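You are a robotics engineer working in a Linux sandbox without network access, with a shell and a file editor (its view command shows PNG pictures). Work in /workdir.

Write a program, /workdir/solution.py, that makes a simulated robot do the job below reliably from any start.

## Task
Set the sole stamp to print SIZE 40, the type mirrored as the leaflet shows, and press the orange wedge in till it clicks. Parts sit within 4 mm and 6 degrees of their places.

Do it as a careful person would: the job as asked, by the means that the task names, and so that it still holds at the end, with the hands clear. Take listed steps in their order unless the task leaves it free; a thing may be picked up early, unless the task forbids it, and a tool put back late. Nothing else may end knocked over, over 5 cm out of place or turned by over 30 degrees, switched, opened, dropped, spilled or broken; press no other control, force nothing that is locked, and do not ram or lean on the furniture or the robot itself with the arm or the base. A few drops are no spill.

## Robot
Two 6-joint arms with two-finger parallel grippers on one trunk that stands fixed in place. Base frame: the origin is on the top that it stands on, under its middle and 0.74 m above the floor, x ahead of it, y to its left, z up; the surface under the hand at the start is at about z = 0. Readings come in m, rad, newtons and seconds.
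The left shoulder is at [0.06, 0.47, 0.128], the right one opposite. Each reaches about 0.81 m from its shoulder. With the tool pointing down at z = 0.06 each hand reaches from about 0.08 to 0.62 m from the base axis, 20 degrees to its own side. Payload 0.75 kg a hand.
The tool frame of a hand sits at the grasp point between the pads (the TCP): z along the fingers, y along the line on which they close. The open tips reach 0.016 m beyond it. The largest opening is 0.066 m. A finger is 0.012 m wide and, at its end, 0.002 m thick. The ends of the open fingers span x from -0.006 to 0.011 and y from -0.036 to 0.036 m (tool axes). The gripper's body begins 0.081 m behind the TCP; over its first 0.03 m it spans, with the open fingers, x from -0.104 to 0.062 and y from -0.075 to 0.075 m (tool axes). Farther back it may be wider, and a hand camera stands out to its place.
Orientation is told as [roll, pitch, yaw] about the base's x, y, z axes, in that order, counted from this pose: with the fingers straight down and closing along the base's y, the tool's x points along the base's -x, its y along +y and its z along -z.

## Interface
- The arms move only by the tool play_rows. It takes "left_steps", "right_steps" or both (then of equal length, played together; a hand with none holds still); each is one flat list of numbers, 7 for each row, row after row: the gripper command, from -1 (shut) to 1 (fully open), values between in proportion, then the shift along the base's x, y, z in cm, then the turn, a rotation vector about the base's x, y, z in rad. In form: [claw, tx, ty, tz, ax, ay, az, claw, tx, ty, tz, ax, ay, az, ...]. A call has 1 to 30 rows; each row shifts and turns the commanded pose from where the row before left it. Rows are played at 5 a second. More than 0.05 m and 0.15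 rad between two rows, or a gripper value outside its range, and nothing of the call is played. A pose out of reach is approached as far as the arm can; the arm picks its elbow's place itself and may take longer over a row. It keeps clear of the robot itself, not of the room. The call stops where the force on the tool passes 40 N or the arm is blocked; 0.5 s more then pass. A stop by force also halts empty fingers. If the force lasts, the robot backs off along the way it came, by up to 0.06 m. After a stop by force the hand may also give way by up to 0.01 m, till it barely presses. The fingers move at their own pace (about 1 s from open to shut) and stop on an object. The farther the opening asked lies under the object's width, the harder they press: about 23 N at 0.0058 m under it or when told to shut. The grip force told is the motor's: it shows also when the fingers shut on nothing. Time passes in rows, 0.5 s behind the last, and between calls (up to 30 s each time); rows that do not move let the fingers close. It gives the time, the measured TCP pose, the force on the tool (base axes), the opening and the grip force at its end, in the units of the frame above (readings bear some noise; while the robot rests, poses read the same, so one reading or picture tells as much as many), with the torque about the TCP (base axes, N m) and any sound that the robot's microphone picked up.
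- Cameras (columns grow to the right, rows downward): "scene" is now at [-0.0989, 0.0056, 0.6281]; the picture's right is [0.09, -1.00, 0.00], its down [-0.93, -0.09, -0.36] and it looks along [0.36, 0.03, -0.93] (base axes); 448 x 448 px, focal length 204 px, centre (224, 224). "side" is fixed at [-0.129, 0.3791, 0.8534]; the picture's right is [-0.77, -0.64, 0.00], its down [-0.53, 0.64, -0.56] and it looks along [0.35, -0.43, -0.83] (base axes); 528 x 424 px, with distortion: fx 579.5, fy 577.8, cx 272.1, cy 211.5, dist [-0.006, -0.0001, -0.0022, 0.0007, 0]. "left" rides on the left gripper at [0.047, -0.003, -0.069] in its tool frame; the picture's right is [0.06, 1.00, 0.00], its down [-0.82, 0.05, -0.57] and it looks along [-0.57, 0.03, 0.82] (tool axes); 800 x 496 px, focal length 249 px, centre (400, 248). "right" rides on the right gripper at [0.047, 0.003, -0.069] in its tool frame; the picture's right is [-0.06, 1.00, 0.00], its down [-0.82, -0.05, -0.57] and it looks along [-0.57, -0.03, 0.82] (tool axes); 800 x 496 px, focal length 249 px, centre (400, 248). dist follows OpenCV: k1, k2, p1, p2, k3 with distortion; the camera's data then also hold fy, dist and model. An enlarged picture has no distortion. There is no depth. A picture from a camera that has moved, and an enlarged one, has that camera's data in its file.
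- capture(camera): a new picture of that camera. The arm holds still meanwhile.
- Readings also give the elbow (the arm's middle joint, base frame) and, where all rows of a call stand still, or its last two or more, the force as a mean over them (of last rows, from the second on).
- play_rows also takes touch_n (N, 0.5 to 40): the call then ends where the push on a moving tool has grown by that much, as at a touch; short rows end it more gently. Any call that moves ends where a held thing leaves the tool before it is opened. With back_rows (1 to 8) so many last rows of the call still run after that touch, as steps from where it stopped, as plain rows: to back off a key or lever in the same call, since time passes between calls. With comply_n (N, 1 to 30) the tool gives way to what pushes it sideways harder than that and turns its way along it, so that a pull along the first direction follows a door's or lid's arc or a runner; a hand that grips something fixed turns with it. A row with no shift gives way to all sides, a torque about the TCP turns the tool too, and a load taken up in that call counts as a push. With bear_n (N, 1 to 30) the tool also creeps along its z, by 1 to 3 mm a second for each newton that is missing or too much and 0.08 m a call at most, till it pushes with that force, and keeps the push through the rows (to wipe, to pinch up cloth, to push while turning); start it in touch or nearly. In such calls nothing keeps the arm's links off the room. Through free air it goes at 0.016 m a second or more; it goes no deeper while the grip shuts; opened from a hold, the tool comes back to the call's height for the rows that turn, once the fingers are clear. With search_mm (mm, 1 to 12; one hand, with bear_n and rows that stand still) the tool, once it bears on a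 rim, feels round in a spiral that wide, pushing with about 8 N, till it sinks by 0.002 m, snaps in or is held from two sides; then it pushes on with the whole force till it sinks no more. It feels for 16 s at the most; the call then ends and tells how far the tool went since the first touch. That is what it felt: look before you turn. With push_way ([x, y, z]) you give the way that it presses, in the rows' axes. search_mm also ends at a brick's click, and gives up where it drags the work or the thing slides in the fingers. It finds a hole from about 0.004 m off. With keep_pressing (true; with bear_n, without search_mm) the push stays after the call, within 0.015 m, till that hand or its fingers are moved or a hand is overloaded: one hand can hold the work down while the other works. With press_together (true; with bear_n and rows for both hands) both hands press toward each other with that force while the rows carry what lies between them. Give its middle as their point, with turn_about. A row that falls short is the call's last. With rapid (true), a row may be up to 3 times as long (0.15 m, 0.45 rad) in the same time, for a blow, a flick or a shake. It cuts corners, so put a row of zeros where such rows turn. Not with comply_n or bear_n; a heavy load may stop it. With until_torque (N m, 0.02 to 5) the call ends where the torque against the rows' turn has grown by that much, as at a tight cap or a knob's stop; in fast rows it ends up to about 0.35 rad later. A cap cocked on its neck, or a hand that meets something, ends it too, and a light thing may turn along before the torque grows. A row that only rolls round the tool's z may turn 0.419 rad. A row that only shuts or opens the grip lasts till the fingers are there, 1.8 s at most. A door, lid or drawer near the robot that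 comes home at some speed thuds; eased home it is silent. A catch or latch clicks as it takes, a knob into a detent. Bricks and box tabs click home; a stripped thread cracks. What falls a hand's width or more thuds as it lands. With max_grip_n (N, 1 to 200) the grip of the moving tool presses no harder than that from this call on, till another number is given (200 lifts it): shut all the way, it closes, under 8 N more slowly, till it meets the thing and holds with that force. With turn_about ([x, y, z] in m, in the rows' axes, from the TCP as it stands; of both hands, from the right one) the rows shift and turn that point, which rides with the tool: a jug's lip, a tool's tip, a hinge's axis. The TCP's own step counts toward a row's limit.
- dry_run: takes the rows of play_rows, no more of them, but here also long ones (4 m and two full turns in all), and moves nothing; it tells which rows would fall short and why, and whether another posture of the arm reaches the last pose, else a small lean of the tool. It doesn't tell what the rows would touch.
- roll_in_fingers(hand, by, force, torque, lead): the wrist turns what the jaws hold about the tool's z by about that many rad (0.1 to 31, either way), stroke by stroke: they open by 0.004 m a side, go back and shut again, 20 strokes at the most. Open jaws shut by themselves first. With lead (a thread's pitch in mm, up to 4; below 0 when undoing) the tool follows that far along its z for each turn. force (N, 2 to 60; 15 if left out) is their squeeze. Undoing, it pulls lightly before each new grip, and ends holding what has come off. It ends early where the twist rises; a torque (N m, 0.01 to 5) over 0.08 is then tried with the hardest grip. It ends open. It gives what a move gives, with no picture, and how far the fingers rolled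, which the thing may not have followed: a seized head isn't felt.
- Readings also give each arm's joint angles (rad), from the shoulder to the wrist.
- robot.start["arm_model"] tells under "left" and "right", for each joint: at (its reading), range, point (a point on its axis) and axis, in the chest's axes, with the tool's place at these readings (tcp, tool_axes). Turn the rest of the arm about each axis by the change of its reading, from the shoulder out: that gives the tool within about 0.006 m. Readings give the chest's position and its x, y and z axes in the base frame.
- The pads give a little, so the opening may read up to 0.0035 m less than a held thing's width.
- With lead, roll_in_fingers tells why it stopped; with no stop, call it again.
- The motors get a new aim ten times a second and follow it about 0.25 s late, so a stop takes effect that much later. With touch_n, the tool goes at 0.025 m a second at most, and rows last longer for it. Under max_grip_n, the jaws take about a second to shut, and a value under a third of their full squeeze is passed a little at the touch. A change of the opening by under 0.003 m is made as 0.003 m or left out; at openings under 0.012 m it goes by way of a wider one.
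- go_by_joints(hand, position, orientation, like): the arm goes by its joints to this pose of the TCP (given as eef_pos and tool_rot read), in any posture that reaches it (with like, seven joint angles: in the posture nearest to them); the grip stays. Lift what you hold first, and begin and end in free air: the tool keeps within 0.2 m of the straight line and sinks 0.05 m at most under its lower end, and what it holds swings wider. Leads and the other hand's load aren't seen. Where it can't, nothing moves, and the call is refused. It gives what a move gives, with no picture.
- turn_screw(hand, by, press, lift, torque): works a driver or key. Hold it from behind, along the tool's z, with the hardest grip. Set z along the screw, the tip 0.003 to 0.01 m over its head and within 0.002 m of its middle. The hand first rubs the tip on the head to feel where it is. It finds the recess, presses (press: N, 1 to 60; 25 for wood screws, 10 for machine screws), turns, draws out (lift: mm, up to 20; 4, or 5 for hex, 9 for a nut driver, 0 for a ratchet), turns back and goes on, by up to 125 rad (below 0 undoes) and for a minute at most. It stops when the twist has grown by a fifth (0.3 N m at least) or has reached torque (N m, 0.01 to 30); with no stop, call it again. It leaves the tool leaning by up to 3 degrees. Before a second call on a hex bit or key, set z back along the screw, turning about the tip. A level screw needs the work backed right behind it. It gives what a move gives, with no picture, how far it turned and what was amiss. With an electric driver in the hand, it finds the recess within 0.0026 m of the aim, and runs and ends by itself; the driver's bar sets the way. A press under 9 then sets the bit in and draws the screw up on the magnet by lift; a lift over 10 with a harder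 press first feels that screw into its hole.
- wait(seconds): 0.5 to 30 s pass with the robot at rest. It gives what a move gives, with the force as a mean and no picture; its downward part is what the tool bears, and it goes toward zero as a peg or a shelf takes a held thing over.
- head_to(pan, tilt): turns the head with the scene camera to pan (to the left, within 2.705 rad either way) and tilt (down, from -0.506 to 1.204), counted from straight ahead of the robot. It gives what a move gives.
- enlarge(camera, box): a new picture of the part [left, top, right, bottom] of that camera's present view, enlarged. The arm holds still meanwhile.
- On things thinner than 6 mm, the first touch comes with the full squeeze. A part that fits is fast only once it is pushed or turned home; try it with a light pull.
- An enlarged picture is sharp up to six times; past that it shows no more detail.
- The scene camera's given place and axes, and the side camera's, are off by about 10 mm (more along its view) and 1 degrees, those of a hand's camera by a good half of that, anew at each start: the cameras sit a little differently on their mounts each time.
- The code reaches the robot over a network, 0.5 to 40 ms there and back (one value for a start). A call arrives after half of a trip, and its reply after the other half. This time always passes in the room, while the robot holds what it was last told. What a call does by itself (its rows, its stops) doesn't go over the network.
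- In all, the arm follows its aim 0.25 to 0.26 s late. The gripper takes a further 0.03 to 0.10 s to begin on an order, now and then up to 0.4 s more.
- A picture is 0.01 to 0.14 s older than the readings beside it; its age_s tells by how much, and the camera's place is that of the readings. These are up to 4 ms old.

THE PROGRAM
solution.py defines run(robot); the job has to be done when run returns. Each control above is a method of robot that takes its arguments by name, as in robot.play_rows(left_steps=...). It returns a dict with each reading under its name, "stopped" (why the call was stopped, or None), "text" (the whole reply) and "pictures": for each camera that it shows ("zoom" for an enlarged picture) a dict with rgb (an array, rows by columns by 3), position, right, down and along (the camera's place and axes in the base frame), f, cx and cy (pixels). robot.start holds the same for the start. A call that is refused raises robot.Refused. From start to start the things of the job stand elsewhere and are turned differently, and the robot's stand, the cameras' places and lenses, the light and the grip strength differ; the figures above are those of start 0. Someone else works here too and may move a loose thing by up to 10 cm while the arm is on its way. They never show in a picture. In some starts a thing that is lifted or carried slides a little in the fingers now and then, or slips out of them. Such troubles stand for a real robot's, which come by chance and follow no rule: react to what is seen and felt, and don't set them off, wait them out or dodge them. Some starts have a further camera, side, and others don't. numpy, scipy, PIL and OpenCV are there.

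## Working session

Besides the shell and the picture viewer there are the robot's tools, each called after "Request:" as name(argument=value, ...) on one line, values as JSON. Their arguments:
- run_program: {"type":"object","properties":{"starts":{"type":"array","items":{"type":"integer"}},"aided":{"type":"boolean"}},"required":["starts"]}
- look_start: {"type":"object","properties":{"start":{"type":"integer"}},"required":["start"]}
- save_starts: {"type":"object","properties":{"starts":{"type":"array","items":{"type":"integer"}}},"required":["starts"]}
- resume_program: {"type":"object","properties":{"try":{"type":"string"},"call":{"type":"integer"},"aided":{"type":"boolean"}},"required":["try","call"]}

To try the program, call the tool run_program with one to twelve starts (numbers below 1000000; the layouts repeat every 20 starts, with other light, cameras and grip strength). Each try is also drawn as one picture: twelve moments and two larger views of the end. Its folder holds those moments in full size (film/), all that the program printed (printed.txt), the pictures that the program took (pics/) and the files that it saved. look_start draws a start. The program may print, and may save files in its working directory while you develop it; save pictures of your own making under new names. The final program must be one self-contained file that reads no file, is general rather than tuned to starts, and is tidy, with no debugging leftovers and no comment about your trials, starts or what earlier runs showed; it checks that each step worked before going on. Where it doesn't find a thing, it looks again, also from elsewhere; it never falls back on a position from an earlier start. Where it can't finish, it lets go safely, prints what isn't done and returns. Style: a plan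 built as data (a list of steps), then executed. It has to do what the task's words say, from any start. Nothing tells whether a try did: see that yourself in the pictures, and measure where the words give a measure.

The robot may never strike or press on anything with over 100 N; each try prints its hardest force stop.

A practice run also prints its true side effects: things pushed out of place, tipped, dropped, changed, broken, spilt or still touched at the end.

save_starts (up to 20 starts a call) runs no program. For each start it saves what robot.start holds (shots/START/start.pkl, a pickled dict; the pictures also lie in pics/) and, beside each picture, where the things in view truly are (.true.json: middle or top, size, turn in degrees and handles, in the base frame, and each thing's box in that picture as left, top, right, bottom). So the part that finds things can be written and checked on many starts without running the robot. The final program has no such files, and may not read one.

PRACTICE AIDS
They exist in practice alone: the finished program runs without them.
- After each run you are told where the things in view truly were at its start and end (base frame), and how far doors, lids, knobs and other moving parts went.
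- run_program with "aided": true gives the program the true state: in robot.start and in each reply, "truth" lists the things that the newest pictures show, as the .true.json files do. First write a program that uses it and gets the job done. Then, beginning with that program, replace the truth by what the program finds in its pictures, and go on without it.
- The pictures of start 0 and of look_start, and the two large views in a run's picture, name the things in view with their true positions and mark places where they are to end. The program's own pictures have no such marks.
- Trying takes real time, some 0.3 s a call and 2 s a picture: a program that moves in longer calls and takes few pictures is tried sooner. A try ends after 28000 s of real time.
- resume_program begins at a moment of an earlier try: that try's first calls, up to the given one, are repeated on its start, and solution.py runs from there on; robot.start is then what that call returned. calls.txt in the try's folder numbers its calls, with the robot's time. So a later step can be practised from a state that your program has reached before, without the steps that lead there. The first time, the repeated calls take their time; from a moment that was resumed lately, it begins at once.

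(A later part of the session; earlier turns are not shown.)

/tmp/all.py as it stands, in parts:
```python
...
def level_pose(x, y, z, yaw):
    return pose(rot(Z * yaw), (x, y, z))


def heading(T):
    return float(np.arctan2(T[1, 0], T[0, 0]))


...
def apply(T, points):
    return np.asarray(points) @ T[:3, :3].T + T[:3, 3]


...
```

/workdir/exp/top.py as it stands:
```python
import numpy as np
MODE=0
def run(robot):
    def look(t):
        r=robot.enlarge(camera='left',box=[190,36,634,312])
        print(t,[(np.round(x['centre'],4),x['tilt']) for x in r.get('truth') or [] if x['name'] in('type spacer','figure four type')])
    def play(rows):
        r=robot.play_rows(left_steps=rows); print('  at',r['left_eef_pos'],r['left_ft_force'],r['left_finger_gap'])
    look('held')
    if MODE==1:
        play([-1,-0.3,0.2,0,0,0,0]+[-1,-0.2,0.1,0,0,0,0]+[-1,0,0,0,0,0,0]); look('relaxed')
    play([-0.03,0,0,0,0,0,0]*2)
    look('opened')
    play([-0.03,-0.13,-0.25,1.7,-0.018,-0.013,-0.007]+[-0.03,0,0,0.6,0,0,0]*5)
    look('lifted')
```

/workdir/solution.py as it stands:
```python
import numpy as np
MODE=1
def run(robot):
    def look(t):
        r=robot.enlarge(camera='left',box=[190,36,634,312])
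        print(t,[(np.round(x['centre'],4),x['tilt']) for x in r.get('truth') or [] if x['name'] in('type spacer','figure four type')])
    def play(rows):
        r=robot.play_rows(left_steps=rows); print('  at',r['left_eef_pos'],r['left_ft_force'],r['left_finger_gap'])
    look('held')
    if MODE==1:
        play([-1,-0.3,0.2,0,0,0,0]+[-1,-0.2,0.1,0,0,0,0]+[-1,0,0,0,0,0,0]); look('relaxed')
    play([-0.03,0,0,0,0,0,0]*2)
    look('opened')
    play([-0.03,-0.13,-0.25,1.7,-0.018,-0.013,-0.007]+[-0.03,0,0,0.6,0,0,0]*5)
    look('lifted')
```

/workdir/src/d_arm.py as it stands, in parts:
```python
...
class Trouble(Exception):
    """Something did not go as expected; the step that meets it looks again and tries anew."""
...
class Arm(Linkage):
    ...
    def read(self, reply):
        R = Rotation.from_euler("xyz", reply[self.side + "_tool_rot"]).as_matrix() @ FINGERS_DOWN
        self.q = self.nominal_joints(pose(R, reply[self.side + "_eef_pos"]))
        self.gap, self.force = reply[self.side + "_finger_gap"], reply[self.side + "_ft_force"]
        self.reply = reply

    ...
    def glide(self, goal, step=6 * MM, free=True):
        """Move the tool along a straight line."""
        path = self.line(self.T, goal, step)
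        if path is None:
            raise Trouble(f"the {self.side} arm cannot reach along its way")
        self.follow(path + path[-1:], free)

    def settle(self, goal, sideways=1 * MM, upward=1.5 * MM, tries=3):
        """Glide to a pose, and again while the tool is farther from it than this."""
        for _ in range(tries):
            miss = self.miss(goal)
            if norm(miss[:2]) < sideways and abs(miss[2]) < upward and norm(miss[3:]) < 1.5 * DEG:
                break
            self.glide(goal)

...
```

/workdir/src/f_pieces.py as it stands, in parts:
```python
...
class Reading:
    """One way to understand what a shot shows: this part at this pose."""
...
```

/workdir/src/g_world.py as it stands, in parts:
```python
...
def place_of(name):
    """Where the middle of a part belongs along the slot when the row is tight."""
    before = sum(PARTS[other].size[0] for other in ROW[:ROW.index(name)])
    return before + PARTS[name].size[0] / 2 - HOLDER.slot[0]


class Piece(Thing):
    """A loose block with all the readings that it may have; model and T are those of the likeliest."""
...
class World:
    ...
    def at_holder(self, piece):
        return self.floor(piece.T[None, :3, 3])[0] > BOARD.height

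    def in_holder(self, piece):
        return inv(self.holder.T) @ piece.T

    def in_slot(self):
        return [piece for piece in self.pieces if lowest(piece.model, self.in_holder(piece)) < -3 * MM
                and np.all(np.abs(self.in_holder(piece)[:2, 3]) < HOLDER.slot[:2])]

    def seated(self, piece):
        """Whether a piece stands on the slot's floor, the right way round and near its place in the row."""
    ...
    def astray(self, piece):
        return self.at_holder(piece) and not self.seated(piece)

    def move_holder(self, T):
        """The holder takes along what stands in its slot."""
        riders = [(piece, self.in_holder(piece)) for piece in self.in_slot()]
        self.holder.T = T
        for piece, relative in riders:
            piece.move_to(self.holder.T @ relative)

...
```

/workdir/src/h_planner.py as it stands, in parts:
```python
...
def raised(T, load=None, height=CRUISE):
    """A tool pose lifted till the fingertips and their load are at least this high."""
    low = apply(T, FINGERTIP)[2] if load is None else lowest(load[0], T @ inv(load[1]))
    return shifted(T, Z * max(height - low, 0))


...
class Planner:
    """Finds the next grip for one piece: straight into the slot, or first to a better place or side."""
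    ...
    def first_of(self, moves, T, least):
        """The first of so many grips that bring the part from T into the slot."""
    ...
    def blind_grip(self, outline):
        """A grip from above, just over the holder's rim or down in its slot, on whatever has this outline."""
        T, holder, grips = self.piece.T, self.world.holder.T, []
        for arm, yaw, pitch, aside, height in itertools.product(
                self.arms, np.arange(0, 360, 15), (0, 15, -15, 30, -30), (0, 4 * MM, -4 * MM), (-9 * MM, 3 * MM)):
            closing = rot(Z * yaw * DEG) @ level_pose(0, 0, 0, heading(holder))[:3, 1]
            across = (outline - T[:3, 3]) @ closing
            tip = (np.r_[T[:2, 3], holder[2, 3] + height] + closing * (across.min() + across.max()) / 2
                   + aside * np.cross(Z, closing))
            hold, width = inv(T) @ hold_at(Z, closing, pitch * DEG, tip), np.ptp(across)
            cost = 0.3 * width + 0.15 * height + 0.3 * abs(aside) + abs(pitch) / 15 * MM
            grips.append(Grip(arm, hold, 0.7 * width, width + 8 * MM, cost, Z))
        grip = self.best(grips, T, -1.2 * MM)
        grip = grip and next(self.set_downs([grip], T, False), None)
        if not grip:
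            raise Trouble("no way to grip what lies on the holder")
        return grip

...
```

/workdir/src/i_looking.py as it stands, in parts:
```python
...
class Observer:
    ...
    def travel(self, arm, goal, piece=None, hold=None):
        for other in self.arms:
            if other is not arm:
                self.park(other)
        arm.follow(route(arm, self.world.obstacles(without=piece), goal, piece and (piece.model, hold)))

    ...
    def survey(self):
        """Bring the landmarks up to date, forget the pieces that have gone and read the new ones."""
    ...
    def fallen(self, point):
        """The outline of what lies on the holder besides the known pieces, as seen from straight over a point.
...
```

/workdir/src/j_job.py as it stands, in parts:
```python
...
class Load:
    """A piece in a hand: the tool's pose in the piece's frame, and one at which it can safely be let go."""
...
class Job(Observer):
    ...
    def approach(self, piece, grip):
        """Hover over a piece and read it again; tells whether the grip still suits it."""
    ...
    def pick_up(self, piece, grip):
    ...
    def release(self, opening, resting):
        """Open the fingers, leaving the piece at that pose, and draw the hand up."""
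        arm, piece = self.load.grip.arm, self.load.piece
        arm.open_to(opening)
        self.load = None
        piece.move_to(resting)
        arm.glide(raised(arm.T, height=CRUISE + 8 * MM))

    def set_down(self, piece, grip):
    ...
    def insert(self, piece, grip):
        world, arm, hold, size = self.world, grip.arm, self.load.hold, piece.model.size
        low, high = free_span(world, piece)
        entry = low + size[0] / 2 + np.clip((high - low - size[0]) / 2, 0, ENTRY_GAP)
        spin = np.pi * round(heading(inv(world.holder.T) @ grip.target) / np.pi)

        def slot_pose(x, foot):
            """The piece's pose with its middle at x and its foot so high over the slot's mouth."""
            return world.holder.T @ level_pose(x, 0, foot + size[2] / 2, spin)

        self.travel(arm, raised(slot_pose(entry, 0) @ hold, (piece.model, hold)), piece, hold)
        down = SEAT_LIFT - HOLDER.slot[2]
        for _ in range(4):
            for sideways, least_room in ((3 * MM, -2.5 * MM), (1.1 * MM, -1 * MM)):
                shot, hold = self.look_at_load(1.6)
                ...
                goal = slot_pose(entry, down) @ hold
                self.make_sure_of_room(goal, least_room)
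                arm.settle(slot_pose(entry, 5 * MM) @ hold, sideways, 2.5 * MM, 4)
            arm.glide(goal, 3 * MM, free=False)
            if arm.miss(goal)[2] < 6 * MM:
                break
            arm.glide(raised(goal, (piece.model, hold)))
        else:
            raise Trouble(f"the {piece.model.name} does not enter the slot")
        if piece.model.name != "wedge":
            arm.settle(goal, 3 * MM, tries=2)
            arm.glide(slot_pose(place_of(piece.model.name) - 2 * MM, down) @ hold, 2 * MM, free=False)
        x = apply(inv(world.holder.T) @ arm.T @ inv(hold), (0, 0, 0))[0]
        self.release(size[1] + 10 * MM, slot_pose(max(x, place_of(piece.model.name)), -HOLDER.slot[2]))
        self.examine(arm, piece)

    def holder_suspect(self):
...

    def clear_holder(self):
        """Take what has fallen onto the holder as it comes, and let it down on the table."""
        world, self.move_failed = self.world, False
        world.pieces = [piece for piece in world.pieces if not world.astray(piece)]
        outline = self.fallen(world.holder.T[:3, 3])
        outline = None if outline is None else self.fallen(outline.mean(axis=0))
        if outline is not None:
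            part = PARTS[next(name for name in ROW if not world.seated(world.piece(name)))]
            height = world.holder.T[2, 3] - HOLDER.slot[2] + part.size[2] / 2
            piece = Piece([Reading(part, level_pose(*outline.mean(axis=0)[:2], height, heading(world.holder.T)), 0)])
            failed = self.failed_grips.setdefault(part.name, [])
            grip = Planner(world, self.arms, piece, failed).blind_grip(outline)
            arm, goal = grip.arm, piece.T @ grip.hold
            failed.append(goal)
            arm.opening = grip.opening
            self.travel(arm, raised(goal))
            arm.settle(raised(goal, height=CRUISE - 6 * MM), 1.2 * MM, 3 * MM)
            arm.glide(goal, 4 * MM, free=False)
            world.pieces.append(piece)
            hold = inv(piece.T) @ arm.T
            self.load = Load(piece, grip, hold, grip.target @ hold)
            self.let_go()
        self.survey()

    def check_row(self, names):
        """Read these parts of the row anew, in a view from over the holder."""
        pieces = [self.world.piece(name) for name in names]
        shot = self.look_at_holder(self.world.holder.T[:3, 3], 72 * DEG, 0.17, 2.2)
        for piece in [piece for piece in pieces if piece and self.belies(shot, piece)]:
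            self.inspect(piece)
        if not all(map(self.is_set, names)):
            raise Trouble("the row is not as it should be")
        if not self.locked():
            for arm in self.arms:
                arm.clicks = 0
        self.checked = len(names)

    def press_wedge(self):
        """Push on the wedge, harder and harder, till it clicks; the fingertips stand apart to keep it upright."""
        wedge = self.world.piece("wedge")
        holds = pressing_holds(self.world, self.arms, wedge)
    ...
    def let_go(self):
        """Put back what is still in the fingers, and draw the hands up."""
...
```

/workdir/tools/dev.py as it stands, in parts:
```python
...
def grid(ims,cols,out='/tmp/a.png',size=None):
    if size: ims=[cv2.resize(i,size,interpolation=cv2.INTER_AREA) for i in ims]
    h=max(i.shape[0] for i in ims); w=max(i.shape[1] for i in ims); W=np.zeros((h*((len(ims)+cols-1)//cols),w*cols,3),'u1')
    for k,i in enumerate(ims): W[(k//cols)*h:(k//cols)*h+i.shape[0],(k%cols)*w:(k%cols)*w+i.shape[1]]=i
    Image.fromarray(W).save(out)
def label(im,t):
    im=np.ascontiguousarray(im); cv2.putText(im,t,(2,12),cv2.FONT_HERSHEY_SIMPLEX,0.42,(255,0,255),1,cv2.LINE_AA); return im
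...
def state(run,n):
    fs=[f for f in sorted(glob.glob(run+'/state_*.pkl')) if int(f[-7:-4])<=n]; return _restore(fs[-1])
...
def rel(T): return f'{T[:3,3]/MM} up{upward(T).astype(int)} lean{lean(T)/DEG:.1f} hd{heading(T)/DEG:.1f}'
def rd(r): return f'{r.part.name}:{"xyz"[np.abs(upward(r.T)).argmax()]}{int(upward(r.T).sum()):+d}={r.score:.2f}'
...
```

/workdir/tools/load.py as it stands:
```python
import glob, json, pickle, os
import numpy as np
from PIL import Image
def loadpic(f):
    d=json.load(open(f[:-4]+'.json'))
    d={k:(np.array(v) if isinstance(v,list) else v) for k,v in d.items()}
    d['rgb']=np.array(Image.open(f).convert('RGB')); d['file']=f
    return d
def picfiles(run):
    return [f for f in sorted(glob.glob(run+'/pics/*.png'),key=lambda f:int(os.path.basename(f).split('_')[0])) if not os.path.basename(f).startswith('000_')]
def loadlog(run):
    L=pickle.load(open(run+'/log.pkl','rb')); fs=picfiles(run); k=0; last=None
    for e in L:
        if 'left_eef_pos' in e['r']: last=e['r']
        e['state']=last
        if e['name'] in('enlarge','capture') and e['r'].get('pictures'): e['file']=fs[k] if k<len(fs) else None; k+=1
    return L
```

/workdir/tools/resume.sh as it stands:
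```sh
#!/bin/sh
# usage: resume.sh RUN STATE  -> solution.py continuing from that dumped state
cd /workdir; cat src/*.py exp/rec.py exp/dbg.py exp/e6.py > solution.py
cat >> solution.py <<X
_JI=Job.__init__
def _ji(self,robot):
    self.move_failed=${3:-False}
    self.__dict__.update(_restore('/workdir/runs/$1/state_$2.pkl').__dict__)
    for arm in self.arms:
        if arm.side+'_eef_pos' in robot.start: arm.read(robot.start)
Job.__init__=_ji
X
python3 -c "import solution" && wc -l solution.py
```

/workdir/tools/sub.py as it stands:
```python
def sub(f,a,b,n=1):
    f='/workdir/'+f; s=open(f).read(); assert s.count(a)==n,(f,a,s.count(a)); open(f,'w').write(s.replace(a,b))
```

Request:
resume_program(try="033_start107", call=98, aided=true)

```text
start 107: the program ran to its end; ended at 278 s after 5 calls; force stops 0; side effects: none; picture: runs/034_start107/film.png
truly, at the start (base frame, m): type holder middle [0.334, 0.092, 0.014], turned 178.0 degrees; letter z type middle [0.273, -0.21, 0.021], turned 1.0 degrees; letter s type middle [0.447, -0.18, 0.008], turned -27.0 degrees; letter e type middle [0.258, -0.251, 0.021], turned -101.0 degrees; letter i type middle [0.381, -0.048, 0.006], turned -3.0 degrees; figure four type middle [0.262, 0.338, 0.021], turned 13.0 degrees; figure nought type middle [0.29, 0.199, 0.021], turned -22.0 degrees; type spacer middle [0.374, 0.391, 0.012], turned 13.0 degrees; lock wedge middle [0.335, 0.208, 0.016], turned 146.0 degrees; letter l type middle [0.305, -0.17, 0.021], turned -90.0 degrees; letter r type middle [0.377, -0.17, 0.021], turned -90.0 degrees; letter board middle [0.335, -0.17, 0.004], turned -90.0 degrees; figure seven type middle [0.377, 0.27, 0.021], turned -90.0 degrees; figure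 board middle [0.335, 0.27, 0.004], turned -90.0 degrees; figure three type middle [0.305, 0.324, 0.021], turned -90.0 degrees; stamp leaflet middle [0.602, 0.039, 0.133], turned -93.0 degrees
truly, at the end (base frame, m): type holder middle [0.334, 0.092, 0.014], turned 178.0 degrees; letter z type middle [0.273, -0.21, 0.021], turned 1.0 degrees; letter s type middle [0.447, -0.18, 0.008], turned -27.0 degrees; letter e type middle [0.258, -0.251, 0.021], turned -101.0 degrees; letter i type middle [0.381, -0.048, 0.006], turned -3.0 degrees; figure four type middle [0.37, 0.106, 0.029], turned 178.0 degrees; figure nought type middle [0.387, 0.105, 0.029], turned -2.0 degrees; type spacer middle [0.339, 0.107, 0.021], turned 170.0 degrees; lock wedge middle [0.335, 0.208, 0.016], turned 140.0 degrees; figure seven type middle [0.377, 0.27, 0.021], turned -90.0 degrees; figure board middle [0.335, 0.27, 0.004], turned -90.0 degrees; figure three type middle [0.305, 0.324, 0.021], turned -90.0 degrees; stamp leaflet middle [0.602, 0.039, 0.133], turned -93.0 degrees; letter r type middle [0.377, -0.17, 0.021], turned -90.0 degrees; letter l type middle [0.305, -0.17, 0.021], turned -90.0 degrees; letter board middle [0.335, -0.17, 0.004], turned -90.0 degrees
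held [(array([0.37 , 0.106, 0.029]), 0), (array([0.355, 0.106, 0.031]), 2)]
  at [0.3521, 0.1106, 0.0504] [-6.5, 6.8, 0.3] 0.0319
opened [(array([0.37 , 0.106, 0.029]), 0), (array([0.339, 0.107, 0.021]), 90)]
  at [0.3522, 0.1096, 0.085] [0.5, -0.9, -4.7] 0.0319
lifted [(array([0.37 , 0.106, 0.029]), 0), (array([0.339, 0.107, 0.021]), 90)]
```

```bash
cd /workdir && sed 's/MODE=0/MODE=1/' exp/top.py > solution.py
```

```text
(no output)
```

Request:
resume_program(try="033_start107", call=98, aided=true)

```text
start 107: the program ran to its end; ended at 279 s after 7 calls; force stops 0; side effects: none; picture: runs/035_start107/film.png
truly, at the start (base frame, m): type holder middle [0.334, 0.092, 0.014], turned 178.0 degrees; letter z type middle [0.273, -0.21, 0.021], turned 1.0 degrees; letter s type middle [0.447, -0.18, 0.008], turned -27.0 degrees; letter e type middle [0.258, -0.251, 0.021], turned -101.0 degrees; letter i type middle [0.381, -0.048, 0.006], turned -3.0 degrees; figure four type middle [0.262, 0.338, 0.021], turned 13.0 degrees; figure nought type middle [0.29, 0.199, 0.021], turned -22.0 degrees; type spacer middle [0.374, 0.391, 0.012], turned 13.0 degrees; lock wedge middle [0.335, 0.208, 0.016], turned 146.0 degrees; letter l type middle [0.305, -0.17, 0.021], turned -90.0 degrees; letter r type middle [0.377, -0.17, 0.021], turned -90.0 degrees; letter board middle [0.335, -0.17, 0.004], turned -90.0 degrees; figure seven type middle [0.377, 0.27, 0.021], turned -90.0 degrees; figure board middle [0.335, 0.27, 0.004], turned -90.0 degrees; figure three type middle [0.305, 0.324, 0.021], turned -90.0 degrees; stamp leaflet middle [0.602, 0.039, 0.133], turned -93.0 degrees
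truly, at the end (base frame, m): type holder middle [0.334, 0.092, 0.014], turned 178.0 degrees; letter z type middle [0.273, -0.21, 0.021], turned 1.0 degrees; letter s type middle [0.447, -0.18, 0.008], turned -27.0 degrees; letter e type middle [0.258, -0.251, 0.021], turned -101.0 degrees; letter i type middle [0.381, -0.048, 0.006], turned -3.0 degrees; figure four type middle [0.37, 0.106, 0.029], turned 178.0 degrees; figure nought type middle [0.387, 0.105, 0.029], turned -2.0 degrees; type spacer middle [0.354, 0.107, 0.028], turned 178.0 degrees; lock wedge middle [0.335, 0.208, 0.016], turned 140.0 degrees; figure seven type middle [0.377, 0.27, 0.021], turned -90.0 degrees; figure board middle [0.335, 0.27, 0.004], turned -90.0 degrees; figure three type middle [0.305, 0.324, 0.021], turned -90.0 degrees; stamp leaflet middle [0.602, 0.039, 0.133], turned -93.0 degrees; letter r type middle [0.377, -0.17, 0.021], turned -90.0 degrees; letter l type middle [0.305, -0.17, 0.021], turned -90.0 degrees; letter board middle [0.335, -0.17, 0.004], turned -90.0 degrees
held [(array([0.37 , 0.106, 0.029]), 0), (array([0.355, 0.106, 0.031]), 2)]
  at [0.3489, 0.1113, 0.0468] [5.1, -6.4, -1.0] 0.0209
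relaxed [(array([0.37 , 0.106, 0.029]), 0), (array([0.355, 0.107, 0.028]), 2)]
  at [0.349, 0.1116, 0.0467] [4.4, -4.9, 0.0] 0.0319
opened [(array([0.37 , 0.106, 0.029]), 0), (array([0.354, 0.107, 0.028]), 0)]
  at [0.3475, 0.1128, 0.0853] [0.7, 0.9, -4.2] 0.0319
lifted [(array([0.37 , 0.106, 0.029]), 0), (array([0.354, 0.107, 0.028]), 0)]
```

```bash
cd /workdir && cat > /tmp/e.py <<'E'
exec(open('/workdir/tools/sub.py').read())
s=open('/workdir/src/j_job.py').read()
a=s.index('    def clear_holder(self):'); b=s.index('    def check_row(')
s=s[:a]+'''    def clear_holder(self):
        """Take off what has fallen onto the holder; where it lies down in the slot, its neighbour goes first."""
        world, self.move_failed = self.world, False
        world.pieces = [piece for piece in world.pieces if not world.astray(piece)]
        outline = self.fallen(world.holder.T[:3, 3])
        outline = None if outline is None else self.fallen(outline.mean(axis=0))
        if outline is not None:
            along, across, _ = apply(inv(world.holder.T), outline).T
            near = [piece for piece in world.in_slot()
                    if np.abs(along - world.in_holder(piece)[0, 3]).min() < piece.model.size[0] / 2 + 16 * MM]
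            if near and np.abs(across).max() < HOLDER.slot[1] + 3 * MM:
                self.set_aside(near[0])
            else:
                self.pinch_off(outline)
        self.survey()

    def set_aside(self, piece):
        grip = Planner(self.world, self.arms, piece).first_of(2, piece.T, -1.2 * MM)
        if not grip or not self.approach(piece, grip):
            raise Trouble(f"no way to take the {piece.model.name} out again")
        self.pick_up(piece, grip)
        self.set_down(piece, grip)
        self.move_failed = True

    def pinch_off(self, outline):
        """Grip whatever has this outline as it comes, and let it down on the table."""
        world = self.world
        part = PARTS[next(name for name in ROW if not world.seated(world.piece(name)))]
        height = world.holder.T[2, 3] - HOLDER.slot[2] + part.size[2] / 2
        piece = Piece([Reading(part, level_pose(*outline.mean(axis=0)[:2], height, heading(world.holder.T)), 0)])
        failed = self.failed_grips.setdefault(part.name, [])
        grip = Planner(world, self.arms, piece, failed).blind_grip(outline)
        arm, goal = grip.arm, piece.T @ grip.hold
        failed.append(goal)
        arm.opening = grip.opening
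        self.travel(arm, raised(goal))
        arm.settle(raised(goal, height=CRUISE - 6 * MM), 1.2 * MM, 3 * MM)
        arm.glide(goal, 4 * MM, free=False)
        hold = inv(piece.T) @ arm.T
        world.pieces.append(piece)
        self.load = Load(piece, grip, hold, grip.target @ hold)
        self.let_go()

'''+s[b:]
open('/workdir/src/j_job.py','w').write(s)
sub('src/j_job.py','''        else:
            raise Trouble(f"the {piece.model.name} does not enter the slot")
        if piece.model.name != "wedge":
            arm.settle(goal, 3 * MM, tries=2)
            arm.glide(slot_pose(place_of(piece.model.name) - 2 * MM, down) @ hold, 2 * MM, free=False)
        x = apply(inv(world.holder.T) @ arm.T @ inv(hold), (0, 0, 0))[0]
        self.release(size[1] + 10 * MM, slot_pose(max(x, place_of(piece.model.name)), -HOLDER.slot[2]))
''','''        else:
            world.forget_neighbour(name)
            raise Trouble(f"the {name} does not enter the slot")
        if name != "wedge":
            arm.settle(goal, 3 * MM, tries=2)
            arm.glide(slot_pose(place_of(name) - 2 * MM, down) @ hold, 2 * MM, free=False)
            # Let go while it hangs and presses on its neighbour, a thin piece would spring back and topple.
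            arm.glide(slot_pose(reached() + 1 * MM, -HOLDER.slot[2] - 0.5 * MM) @ hold, 2 * MM, free=False)
        self.release(size[1] + 10 * MM, slot_pose(max(reached(), place_of(name)), -HOLDER.slot[2]))
''')
sub('src/j_job.py','''        world, arm, hold, size = self.world, grip.arm, self.load.hold, piece.model.size
''','''        world, arm, hold, name, size = self.world, grip.arm, self.load.hold, piece.model.name, piece.model.size
''')
sub('src/j_job.py','''foot + size[2] / 2, spin)

''','''foot + size[2] / 2, spin)

        def reached():
            return (inv(world.holder.T) @ arm.T @ inv(hold))[0, 3]

''')
sub('src/g_world.py','''    def move_holder(self, T):
''','''    def forget_neighbour(self, name):
        """Drop the piece that comes before this one in the row, so that it has to be found anew."""
        self.pieces = [piece for piece in self.pieces if (piece.model.name, name) not in itertools.pairwise(ROW)]

    def move_holder(self, T):
''')
E
python3 /tmp/e.py; ls runs/033_start107/state_1*.pkl | tr '\n' ' '; tools/resume.sh 033_start107 117 False
```

```text
runs/033_start107/state_101.pkl runs/033_start107/state_117.pkl runs/033_start107/state_151.pkl runs/033_start107/state_160.pkl runs/033_start107/state_188.pkl runs/033_start107/state_197.pkl 2495 solution.py
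```

Request:
resume_program(try="033_start107", call=117, aided=true)

```text
start 107: the program ran to its end; ended at 3064 s after 982 calls; force stops 0; side effects: none; picture: runs/036_start107/film.png
truly, at the start (base frame, m): type holder middle [0.334, 0.092, 0.014], turned 178.0 degrees; letter z type middle [0.273, -0.21, 0.021], turned 1.0 degrees; letter s type middle [0.447, -0.18, 0.008], turned -27.0 degrees; letter e type middle [0.258, -0.251, 0.021], turned -101.0 degrees; letter i type middle [0.381, -0.048, 0.006], turned -3.0 degrees; figure four type middle [0.262, 0.338, 0.021], turned 13.0 degrees; figure nought type middle [0.29, 0.199, 0.021], turned -22.0 degrees; type spacer middle [0.374, 0.391, 0.012], turned 13.0 degrees; lock wedge middle [0.335, 0.208, 0.016], turned 146.0 degrees; letter l type middle [0.305, -0.17, 0.021], turned -90.0 degrees; letter r type middle [0.377, -0.17, 0.021], turned -90.0 degrees; letter board middle [0.335, -0.17, 0.004], turned -90.0 degrees; figure seven type middle [0.377, 0.27, 0.021], turned -90.0 degrees; figure board middle [0.335, 0.27, 0.004], turned -90.0 degrees; figure three type middle [0.305, 0.324, 0.021], turned -90.0 degrees; stamp leaflet middle [0.602, 0.039, 0.133], turned -93.0 degrees
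truly, at the end (base frame, m): type holder middle [0.334, 0.092, 0.014], turned 178.0 degrees; letter z type middle [0.273, -0.21, 0.021], turned 1.0 degrees; letter s type middle [0.447, -0.18, 0.008], turned -27.0 degrees; letter e type middle [0.224, -0.12, 0.013], turned -101.0 degrees; letter i type middle [0.381, -0.048, 0.006], turned -3.0 degrees; figure four type middle [0.369, 0.106, 0.029], turned 178.0 degrees; figure nought type middle [0.387, 0.105, 0.029], turned -2.0 degrees; type spacer middle [0.339, 0.107, 0.021], turned 161.0 degrees; lock wedge middle [0.335, 0.208, 0.016], turned 140.0 degrees; figure three type middle [0.305, 0.324, 0.021], turned -90.0 degrees; figure board middle [0.335, 0.27, 0.004], turned -90.0 degrees; figure seven type middle [0.377, 0.27, 0.021], turned -90.0 degrees
Trouble: the E does not enter the slot
Trouble: the spacer is nowhere to be seen
Trouble: the spacer is nowhere to be seen
Trouble: the spacer is nowhere to be seen
Trouble: the 0 is not where it was
Trouble: no way to take the 0 out again
Trouble: the right fingers do not hold their load as they should
Trouble: the spacer is nowhere to be seen
Trouble: the spacer is nowhere to be seen
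Traceback (most recent call last):
  File "solution.py", line 2486, in run
    try: _run(robot)
         ~~~~^^^^^^^
  File "solution.py", line 2363, in run
    if not attempt(job, step.act):
           ~~~~~~~^^^^^^^^^^^^^^^
  File "solution.py", line 2482, in attempt
    if _NT[0]>=_LIMIT[0]: raise RuntimeError('too many troubles')
                          ^^^^^^^^^^^^^^^^^^^^^^^^^^^^^^^^^^^^^^^
RuntimeError: too many troubles

cpu 256
```

```bash
cd /workdir; grep -v "holder moved\|  load\|gap " runs/036_start107/trace.txt | cut -c1-230 | awk '/does not enter/{f=1} f' | head -120
```

```text
[149] TROUBLE the E does not enter the slot
[149] LETGO ('E', 0.0212)
[152]   contact glide miss [ 0.5 -1.1  2.4  1.7 -2.3 -0.6] F [ 0.7 -0.6  2.6]
[160]   survey E [ 222.9 -118.1   13. ] up[0 0 1] lean0.0 hd-102.5 E:z+1=0.77 L:z+1=0.64 L:y+1=0.40 True ERR[-1.1  1.9  0. ] tilt 0/0
[162]   fallen (array([-22.9,  -9.5,   8. ]), array([ 6.1, 10.5,  8. ]))
[164]   fallen (array([-23.7,  -9.6,   8. ]), array([ 5.8, 10.5,  8. ]))
[168]   kept 4 moved [ 0.1 -0.1 -0.2 -0.6  5.8  1.8] ERR[ 2.  -0.7  0.1] tilt 0/0 inholder [0.5 0.3 0.9] up[0 0 1] lean0.3 hd0.1
[168]   kept 0 moved [ 0.1 -0.7 -0.3 -0.6  5.8  2.3] ERR[ 2.1 -0.3  0.1] tilt 0/0 inholder [0.3 0.3 0.8] up[0 0 1] lean0.3 hd-0.1
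[169]   settled [-0.6  0.2  1.3 -2.9  0.8 -2.5]
[170]   contact glide miss [-1.4  0.5 -0.3 -1.4  7.3  0.7] F [ 0.2 -1.7  3.5]
[170]   settled [-1.4  0.5 -0.3 -1.4  7.3  0.7]
[175]   settled [ 0.1  1.   1.6 -1.4 -0.1 -0.9]
[176]   contact glide miss [ 0.3  0.7  1.8 -0.4  0.1 -1.8] F [ 1.  -1.   5.4]
[185]   fallen (array([-16.7,  -9.8,   8. ]), array([ 5.7, 10.2,  8. ]))
[187]   fallen (array([-17.1,  -9.4,   8. ]), array([ 6.4, 10.6,  8. ]))
[187] BLIND left tip [-5.3  0.8  3. ] closing [-1.  0. -0.] pitch 0 open 31 cost 7.5 [260.  36.  13.] up[0 0 1] lean0.0 hd177.8
[191]   settled [ 0.2 -0.2 -0.3 -1.7  1.5 -1.8]
[192]   contact glide miss [-0.7  0.5  0.6 -2.4  0.3 -2.4] F [ 1.  -0.7  3.5]
[192] LETGO ('4', 0.031)
[197] PLAN 4 left slot pitch 0 tip [0. 0. 3.] open 36 cost 0.0
[200] examined 4 [392.1  24.3  13. ] up[0 0 1] lean0.0 hd177.8 4:z+1=0.74 4:z-1=0.04 4:z-1=0.04 moved [-0.2 -0.4 -0.  -0.  -0.  -0.4] ERR[ 1.1 -0.7 -0. ] tilt 0/0 
[202]   settled [-0.5 -0.3  0.7  1.2  1.1 -1.9]
[203]   contact glide miss [-0.4 -0.1 -0.2  5.   1.3 -1.7] F [ 0.3 -1.1  3.7]
[203]   settled [-0.4 -0.1 -0.2  5.   1.3 -1.7]
[208]   settled [-0.1  0.6  1.8  1.2 -3.7  2.2]
[209]   settled [-0.3  0.5  1.6 -1.7 -5.9  6.1]
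[210]   contact glide miss [ 0.5 -0.   0.8 -3.  -5.4  4.6] F [ 0.8 -1.5  2.4]
[210]   settled [ 0.5 -0.   0.8 -3.  -5.4  4.6]
[211]   contact glide miss [-2.  -0.1  0.1  0.8  3.5  3. ] F [-7.1  7.8 -0.6]
[212]   contact glide miss [ 0.4 -0.3  1.2 -6.5 -0.3  4.9] F [ 8.4 -8.  -0.9]
[215]   kept 4 moved [-0.2 -0.1 -0.  -4.5  1.4 -3.7] ERR[ 1.4 -0.4  0.5] tilt 0/0 inholder [0.8 0.1 1. ] up[0 0 1] lean0.3 hd-0.2
[215]   kept 0 moved [-0.2  0.1  0.1 -2.2 -2.4 -0.6] ERR[ 1.6 -0.1  0.5] tilt 0/0 inholder [0.5 0.2 0.9] up[0 0 1] lean0.3 hd-0.2
[215] SEARCH spacer
[308] TROUBLE the spacer is nowhere to be seen
[308] LETGO None
[313]   fallen (array([-22.8,  -9.8,   8. ]), array([ 5.9, 10.2,  8. ]))
[315]   fallen (array([-23.3,  -9.4,   8. ]), array([ 6. , 10.5,  8. ]))
[319]   kept 4 moved [ 0.2 -0.1  0.1 -4.4 -1.4  6.9] ERR[ 1.8 -0.5  0.4] tilt 0/0 inholder [0.5 0.2 1. ] up[0 0 1] lean0.5 hd0.2
[319]   kept 0 moved [ 0.1  0.1  0.1 -4.4 -1.4  1.5] ERR[ 1.9 -0.   0.4] tilt 0/0 inholder [0.4 0.1 1. ] up[0 0 1] lean0.5 hd-0.1
[322]   settled [ 0.5 -0.8  1.1 -0.1 -3.2 -2. ]
[323]   contact glide miss [-0.   0.5 -0.8  3.5  3.2  1.2] F [ 1.2 -2.9  2.7]
[323]   settled [-0.   0.5 -0.8  3.5  3.2  1.2]
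[328]   settled [ 1.6  0.7  1.5  0.2 -0.3  0.2]
[329]   contact glide miss [ 0.8 -0.2  1.5 -0.9 -2.1 -2.9] F [ 5.3 -7.   7.9]
[337]   fallen (array([-16.2,  -9.9,   7.9]), array([ 5.8, 10. ,  8.1]))
[339]   fallen (array([-16.7,  -9.5,   8. ]), array([ 6.7, 10.6,  8.1]))
[339] BLIND left tip [-5.   0.8  3. ] closing [-1. -0.  0.] pitch 0 open 31 cost 7.5 [260.  36.  13.] up[0 0 1] lean0.0 hd177.9
[342]   settled [-0.4 -0.1  0.6 -4.7  6.5  2.8]
[343]   contact glide miss [ 0.2  0.1  0.1  1.3 -5.7 -2.8] F [ 0.9 -0.9  2.8]
[343] LETGO ('4', 0.031)
[348] PLAN 4 left slot pitch 0 tip [0. 0. 3.] open 36 cost 0.0
[351] examined 4 [392.9  23.7  13. ] up[0 0 1] lean0.0 hd177.5 4:z+1=0.81 4:z-1=0.06 4:z-1=0.06 moved [ 0.1 -0.1 -0.  -0.  -0.  -2.2] ERR[ 0.9 -0.3 -0. ] tilt 0/0 
[354]   settled [ 0.4 -0.2  2.4 -0.5 -1.8 -2.9]
[355]   contact glide miss [ 0.4 -0.5  2.6 -1.7 -1.5 -2.7] F [ 0.8 -1.3  3.4]
[357]   settled [ 0.5 -0.3  1.4 -1.7 -1.5 -2.9]
[362]   settled [-0.9  0.3  0.5  3.3 -0.4  5.1]
[364]   settled [-0.1 -0.3 -0.2 -1.1  2.7  3.1]
[365]   contact glide miss [-0.6  0.5  0.8  0.5  3.   3.5] F [ 0.9 -1.8  2.1]
[365]   settled [-0.6  0.5  0.8  0.5  3.   3.5]
[366]   contact glide miss [-2.4 -0.1  0.1  4.9  6.9  5.9] F [-8.3  8.6 -1.2]
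[367]   contact glide miss [-0.5  0.   0.2  0.8  5.1  3.6] F [ 7.9 -8.7 -2.7]
[370]   kept 4 moved [ 0.1 -0.2 -0.  -4.8  0.6  3.5] ERR[ 2.4 -0.6 -0. ] tilt 0/0 inholder [1.8 0.2 1. ] up[0 0 1] lean0.3 hd0.2
[370]   kept 0 moved [-0.1 -0.1 -0.   4.1  0.6 -0.8] ERR[ 1.7 -0.2 -0. ] tilt 0/0 inholder [0.6 0.2 1. ] up[0 0 1] lean0.3 hd-0.1
[370] SEARCH spacer
[462] TROUBLE the spacer is nowhere to be seen
[462] LETGO None
[467]   fallen (array([-22.1, -10.3,   8. ]), array([ 5.9, 10.3,  8. ]))
[469]   fallen (array([-22.4,  -9.4,   8. ]), array([ 6.1, 10.5,  8. ]))
[473]   kept 4 moved [ 0.  -0.   0.  -1.1 -0.6  2.3] ERR[ 2.4 -0.5  0.1] tilt 0/0 inholder [1.8 0.3 1. ] up[0 0 1] lean0.3 hd0.3
[473]   kept 0 moved [-0.  -0.   0.  -1.1 -0.6 -0.4] ERR[ 1.7 -0.1  0.1] tilt 0/0 inholder [0.6 0.2 1. ] up[0 0 1] lean0.3 hd-0.1
[474]   settled [ 0.3  0.3  1.6 -1.8  2.8  0.3]
[475]   contact glide miss [-0.2  0.6  0.6  4.7  2.2 -1.6] F [ 1.3 -1.   3.2]
[475]   settled [-0.2  0.6  0.6  4.7  2.2 -1.6]
[481]   settled [-0.3  1.7 -1.7  5.  -0.1 -2.4]
[482]   contact glide miss [ 1.1  0.1  1.8 -0.1 -3.  -0.9] F [-0.5  0.7  4.3]
[491]   fallen (array([-16.1,  -9.7,   8. ]), array([5.9, 9.9, 8.1]))
[493]   fallen (array([-17.4,  -9.4,   8. ]), array([ 6.2, 10.6,  8. ]))
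[493] BLIND left tip [-5.6  0.8  3. ] closing [-1. -0.  0.] pitch 0 open 32 cost 7.5 [260.  36.  13.] up[0 0 1] lean0.0 hd177.8
[497]   settled [ 0.1  0.4 -0.7  0.1  6.4  7.1]
[498]   contact glide miss [ 0.1 -0.1 -0.3 -0.6  0.3  2.5] F [ 0.1 -1.1  3.2]
[498] LETGO ('4', 0.0319)
[503] PLAN 4 left slot pitch 0 tip [0. 0. 3.] open 36 cost 0.0
[506] examined 4 [393.2  23.7  13. ] up[0 0 1] lean0.0 hd178.1 4:z+1=0.82 4:z-1=0.11 4:z-1=0.11 moved [ 0.2 -0.4 -0.  -0.  -0.   0. ] ERR[ 1.2 -0.3 -0. ] tilt 0/0 
[509]   settled [-0.2 -2.1  2.8 -8.1 -1.8  1.2]
[510]   contact glide miss [ 1.6 -0.5  4.5 -8.4 -3.6  6.5] F [ 1.  -0.7  2.4]
[512]   settled [ 0.4  0.2  2.3 -1.1 -1.6 -2.7]
[517]   settled [-0.  -0.3  1.5 -1.2 -5.2  2.9]
[518]   settled [-0.8 -0.4  1.2  1.9 -7.7  5.3]
[519]   contact glide miss [ 0.4  0.5  0.6 -8.   0.   8. ] F [-0.1 -0.7  1.9]
[519]   settled [ 0.4  0.5  0.6 -8.   0.   8. ]
[520]   contact glide miss [-2.6  0.5 -0.7 -0.1  9.8  4.3] F [-8.3  6.6 -0.7]
[521]   contact glide miss [ 0.1  0.4  0.1 -0.7  1.9  5.9] F [ 9.2 -8.1 -1.7]
[524]   kept 4 moved [-0.   0.  -0.  -3.8  0.3  3.4] ERR[ 1.7 -0.2  0.4] tilt 0/0 inholder [ 1.6 -0.   1. ] up[0 0 1] lean0.2 hd0.2
[524]   kept 0 moved [ -0.    0.6  -0.    2.1   0.3 -12.8] ERR[1.6 0.5 0.4] tilt 0/0 inholder [ 0.6 -0.4  1. ] up[0 0 1] lean0.2 hd-0.9
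[524] SEARCH spacer
[616] TROUBLE the spacer is nowhere to be seen
[616] LETGO None
[621]   fallen (array([-22.5,  -9.6,   8. ]), array([ 5.9, 10.5,  8. ]))
[623]   fallen (array([-22.6,  -9.4,   8. ]), array([ 5.8, 10.6,  8. ]))
[627]   kept 4 moved [ 0.2  0.  -0.1 -3.4  1.7  0. ] ERR[ 1.7 -0.2  0.4] tilt 0/0 inholder [ 1.4 -0.   0.9] up[0 0 1] lean0.4 hd0.2
[627]   kept 0 moved [-0.  -0.6 -0.1 -3.5  1.8 12.3] ERR[ 1.5 -0.1  0.4] tilt 0/0 inholder [0.6 0.2 0.9] up[0 0 1] lean0.4 hd-0.2
[628]   settled [-0.5  0.5  1.3  2.3  1.7 -0.7]
[629]   contact glide miss [-0.4  0.1  0.8  1.8  2.2 -0.4] F [ 1.3 -1.3  3.1]
[629]   settled [-0.4  0.1  0.8  1.8  2.2 -0.4]
[635]   settled [-0.8  0.1 -0.7  2.1  2.   0.9]
[636]   contact glide miss [-0.6 -0.4  1.7 -3.   0.2  1.1] F [-0.1 -0.8  4.6]
[645]   fallen (array([-16.1,  -9.8,   8. ]), array([ 5.8, 10. ,  8. ]))
[647]   fallen (array([-16.2,  -9.5,   8. ]), array([ 6.5, 10.6,  8. ]))
[647] BLIND left tip [-4.8  0.9  3. ] closing [-1. -0.  0.] pitch 0 open 31 cost 7.3 [260.  36.  13.] up[0 0 1] lean0.0 hd177.8
[650]   settled [ 0.8  0.8  0.8 -4.7 -0.4 -2.7]
[651]   contact glide miss [ 0.1  0.3 -0.   2.6  2.2 -1.9] F [ 1.9 -0.4  3.1]
[651] LETGO ('4', 0.031)
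[656] PLAN 4 left slot pitch 0 tip [0. 0. 3.] open 36 cost 0.0
[659] examined 4 [391.5  23.5  13. ] up[0 0 1] lean0.0 hd178.1 4:z+1=0.83 4:z-1=0.12 4:z-1=0.12 moved [ 0.  -0.2 -0.  -0.1 -0.1  1.7] ERR[ 1.5 -0.5 -0. ] tilt 0/0 
[662]   settled [ 0.1 -1.1  2.4 -1.3 -1.9  3. ]
[663]   contact glide miss [ 0.6 -0.3  3.8 -5.1 -2.5 -3.8] F [ 0.1 -0.5  3.1]
[664]   settled [-0.7  0.4  1.1  3.9  3.3 -3.9]
[669]   settled [-0.3  0.7 -0.7  3.9  5.1 -1.7]
[670]   settled [-0.4  0.7 -0.7  4.  -0.1 -1. ]
[671]   contact glide miss [ 0.2  0.1  1.6  2.7 -0.7 -0.3] F [ 0.4 -0.2  2.2]
```

```bash
cd /workdir && cat exp/rec.py; cat > /tmp/e.py <<'E'
exec(open('/workdir/tools/sub.py').read())
sub('src/h_planner.py','0.3 * width + 0.15 * height','0.3 * width + 0.4 * height')
sub('src/h_planner.py','''"""A grip from above, just over the holder's rim or down in its slot, on whatever has this outline."""''','''"""A grip from above, down in the holder's slot or else just over its rim, on whatever has this outline."""''')
sub('src/j_job.py','''        failed = self.failed_grips.setdefault(part.name, [])
        grip = Planner(world, self.arms, piece, failed).blind_grip(outline)''','''        failed = self.failed_grips.setdefault("fallen", [])
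        grip = Planner(world, self.arms, piece, failed).blind_grip(outline)''')
E
python3 /tmp/e.py; ls runs/036_start107/state_1*.pkl | tr '\n' ' '; grep -v "holder moved\|  load\|gap \|settled\|contact" runs/036_start107/trace.txt | cut -c1-200 | sed -n '/^\[656/,$p' | head -50
```

```text
import pickle as _pickle
class Recorder:
    def __init__(s,robot):
        s._r=robot; s.start=robot.start; s.Refused=robot.Refused; s.log=[]; s.tag=None; s._add('start',{},robot.start)
    def _add(s,name,kw,r):
        d={k:v for k,v in r.items() if k!='pictures'}
        d['pictures']={c:{k:v for k,v in p.items() if k!='rgb'} for c,p in r.get('pictures',{}).items()}
        s.log.append(dict(n=len(s.log),name=name,kw=kw,r=d,tag=s.tag))
    def __getattr__(s,name):
        f=getattr(s._r,name)
        def call(**kw):
            r=f(**kw); s._add(name,kw,r); return r
        return call
    def save(s,**extra):
        _pickle.dump(s.log,open('log.pkl','wb'))
        if extra: _pickle.dump(extra,open('extra.pkl','wb'))
runs/036_start107/state_1007.pkl runs/036_start107/state_117.pkl runs/036_start107/state_149.pkl runs/036_start107/state_160.pkl runs/036_start107/state_183.pkl runs/036_start107/state_197.pkl [656] PLAN 4 left slot pitch 0 tip [0. 0. 3.] open 36 cost 0.0
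[659] examined 4 [391.5  23.5  13. ] up[0 0 1] lean0.0 hd178.1 4:z+1=0.83 4:z-1=0.12 4:z-1=0.12 moved [ 0.  -0.2 -0.  -0.1 -0.1  1.7] ERR[ 1.5 -0.5 -0. ] tilt 0/0 
[677]   kept 4 moved [-0.2 -0.2 -0.  -5.4  0.9  3.5] ERR[ 2.  -0.6  0.5] tilt 0/0 inholder [1.1 0.2 1. ] up[0 0 1] lean0.3 hd0.2
[677]   kept 0 moved [-0.1 -0.1  0.1 -1.5  2.5 18.3] ERR[ 1.4 -0.3  0.6] tilt 0/0 inholder [0.7 0.3 1.1] up[0 0 1] lean0.3 hd1.5
[677] PLAN 0 left slot pitch 25 tip [0. 0. 3.] open 36 cost 4.6
[680] TROUBLE the 0 is not where it was
[680] LETGO None
[684]   survey 0 [388.2 105.6  29.2] up[0 0 1] lean0.0 hd-2.4 0:z+1=0.82 S:z+1=0.20 E:z+1=0.04 True ERR[1.2 0.6 0.2] tilt 0/0
[686]   fallen (array([-38.9, -11.7,   8. ]), array([-24.9,  11.8,   8.1]))
[688]   fallen (array([-42. , -11.7,   7.9]), array([-25. ,  11.6,   8. ]))
[690]   kept 0 moved [ 1.6 -0.   0.2  0.1 -3.8  5.4] ERR[ 1.2 -0.1  0.4] tilt 0/0 inholder [0.6 0.3 1.4] up[0 0 1] lean0.5 hd179.9
[690] TROUBLE no way to take the 0 out again
[690] LETGO None
[693] SEARCH spacer
[775] inspect spacer
[778] examined spacer [ 557.3 -567.8   11.6] up[0 1 0] lean6.0 hd-90.3 spacer:y+1=0.45 spacer:z+1=0.30 spacer:z-1=0.28 moved [ -13.3   -1.8    0.6  104.6   -7.5 -111.9] ERR[ 218.3 -674.8   -9.4] tilt 
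[778] PLAN spacer right down [ 464. -420.   11.] up[0 1 0] lean0.0 hd-45.4 pitch 6 tip [0. 1. 1.] open 24 cost 0.0
[781] examined spacer [ 555.4 -568.9   11. ] up[0 1 0] lean0.0 hd-90.1 spacer:y+1=0.65 spacer:z+1=0.58 spacer:y+1=0.50 moved [  -1.9   -1.1   -0.6 -104.    13.1    4.7] ERR[ 216.4 -675.9  -10. ] tilt 
[786] TROUBLE the right fingers do not hold their load as they should
[786] LETGO ('spacer', 0.0)
[795]   fallen (array([-22.7, -11.3,   7.9]), array([ 6.2, 10.4,  8.1]))
[797]   fallen (array([-22.9,  -9.6,   8. ]), array([ 6.2, 10.6,  8.1]))
[801]   kept 4 moved [ 0.3 -0.1 -0.3 -0.8  7.3  7.6] ERR[ 2.2 -0.6  0.5] tilt 0/0 inholder [1.1 0.2 1. ] up[0 0 1] lean0.4 hd0.2
[801]   kept 0 moved [ 0.1  0.1 -0.4 -0.8  7.3 -0.7] ERR[ 1.7 -0.2  0.5] tilt 0/0 inholder [0.6 0.2 1. ] up[0 0 1] lean0.4 hd179.9
[818]   fallen (array([-16.5,  -9.8,   8. ]), array([ 5.9, 10. ,  8. ]))
[820]   fallen (array([-16.5,  -9.5,   8. ]), array([ 6.1, 10.6,  8. ]))
[820] BLIND left tip [-5.2  0.8  3. ] closing [-1. -0.  0.] pitch 0 open 31 cost 7.2 [260.  36.  13.] up[0 0 1] lean0.0 hd177.9
[825] LETGO ('4', 0.031)
[831] PLAN 4 left slot pitch 0 tip [0. 0. 3.] open 36 cost 0.0
[834] examined 4 [392.4  24.1  13. ] up[0 0 1] lean0.0 hd177.7 4:z+1=0.81 4:z-1=0.10 4:z-1=0.10 moved [-0.1 -0.1 -0.   0.   0.   2.7] ERR[ 1.4  0.1 -0. ] tilt 0/0 
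[852]   kept 4 moved [ 0.  -0.2  0.  -5.4 -0.9 -3.8] ERR[ 2.4 -0.5  0.4] tilt 0/0 inholder [0.8 0.2 1. ] up[0 0 1] lean0.3 hd-0.2
[852]   kept 0 moved [ 0.  -0.   0.1  1.9 -1.5 -2.8] ERR[ 1.8 -0.2  0.4] tilt 0/0 inholder [0.5 0.2 1.1] up[0 0 1] lean0.3 hd179.7
[852] SEARCH spacer
[945] TROUBLE the spacer is nowhere to be seen
[945] LETGO None
[951]   fallen (array([-23.2,  -9.7,   8. ]), array([ 5.6, 10.3,  8. ]))
[953]   fallen (array([-23.3, -10.1,   8. ]), array([ 5.9, 10.4,  8. ]))
[957]   kept 4 moved [-0.1 -0.  -0.  -1.4  0.3 -0.6] ERR[ 2.4 -0.6  0.4] tilt 0/0 inholder [0.9 0.2 1. ] up[0 0 1] lean0.4 hd-0.3
[957]   kept 0 moved [  0.1   0.7  -0.   -1.4   0.3 -11.7] ERR[1.9 0.5 0.4] tilt 0/0 inholder [ 0.4 -0.5  1. ] up[0 0 1] lean0.4 hd179.0
[974]   fallen (array([-16.8,  -9.7,   8. ]), array([ 6. , 10. ,  8.1]))
[976]   fallen (array([-16.8,  -9.4,   8. ]), array([ 6.5, 10.5,  8. ]))
[976] BLIND left tip [-5.1  0.8  3. ] closing [-1. -0.  0.] pitch 0 open 31 cost 7.4 [260.  36.  13.] up[0 0 1] lean0.0 hd177.9
[980] LETGO ('4', 0.031)
[986] PLAN 4 left slot pitch 0 tip [0. 0. 3.] open 36 cost 0.0
[989] examined 4 [391.9  23.   13. ] up[0 0 1] lean0.0 hd177.9 4:z+1=0.80 4:z-1=0.09 4:z-1=0.09 moved [ 0.1 -0.  -0.   0.  -0.   6. ] ERR[ 0.9  0.  -0. ] tilt 0/0 
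[1007]   kept 4 moved [-0.1  0.1 -0.  -4.6  0.5 -4.9] ERR[ 1.5 -0.2  0.3] tilt 0/0 inholder [ 1.6 -0.1  1. ] up[0 0 1] lean0.3 hd-0.3
[1007]   kept 0 moved [-0.1 -0.6 -0.1  2.2  1.1  9.4] ERR[ 1.6 -0.2  0.3] tilt 0/0 inholder [0.5 0.2 1. ] up[0 0 1] lean0.3 hd179.6
[1007] SEARCH spacer
[1099] TROUBLE the spacer is nowhere to be seen
```

```bash
cd /workdir && cat > /tmp/t.py <<'E'
exec(open('/workdir/tools/dev.py').read())
run='runs/036_start107'
for n in (656,677,680):
    job=state(run,n); w=job.world
    print(n)
    for p in w.pieces:
        if w.at_holder(p) or p.model.name in '04': print('  ',p.model.name,rel(w.in_holder(p)),[rd(r) for r in sorted(p.readings,key=lambda r:-r.score)[:5]],w.seated(p),p.looks)
L=loadlog(run); ims=[]
for n in (677,680,778,781):
    e=L[n-117]; ims.append(label(loadpic(e['file'])['rgb'],str(n)))
grid(ims,2,size=(700,434))
E
python3 /tmp/t.py
```

```text
656
   4 [-59.09  81.11 -15.26] up[0 0 1] lean0.2 hd0.2 ['4:z+1=0.82', '4:z-1=0.11', '4:z-1=0.11', '4:z+1=0.00', '3:z-1=-0.06'] False 0
   0 [-52.58   0.17   0.91] up[0 0 1] lean0.2 hd0.4 ['0:z+1=0.83', 'S:z+1=-0.05', '0:z-1=-0.05', 'S:z-1=-0.14', 'E:z+1=-0.20'] True 0
677
   4 [-35.11   0.22   0.98] up[0 0 1] lean0.3 hd0.2 ['4:z+1=0.83', '4:z-1=0.12', '4:z-1=0.12', '4:z+1=0.02', 'R:z-1=-0.02'] True 0
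   0 [-52.51   0.26   1.06] up[0 0 1] lean2.1 hd5.5 ['0:z+1=0.83', 'S:z+1=-0.05', '0:z-1=-0.05', 'S:z-1=-0.14', 'E:z+1=-0.20'] False 0
680
   4 [-35.11   0.22   0.98] up[0 0 1] lean0.3 hd0.2 ['4:z+1=0.83', '4:z-1=0.12', '4:z-1=0.12', '4:z+1=0.02', 'R:z-1=-0.02'] True 0
```

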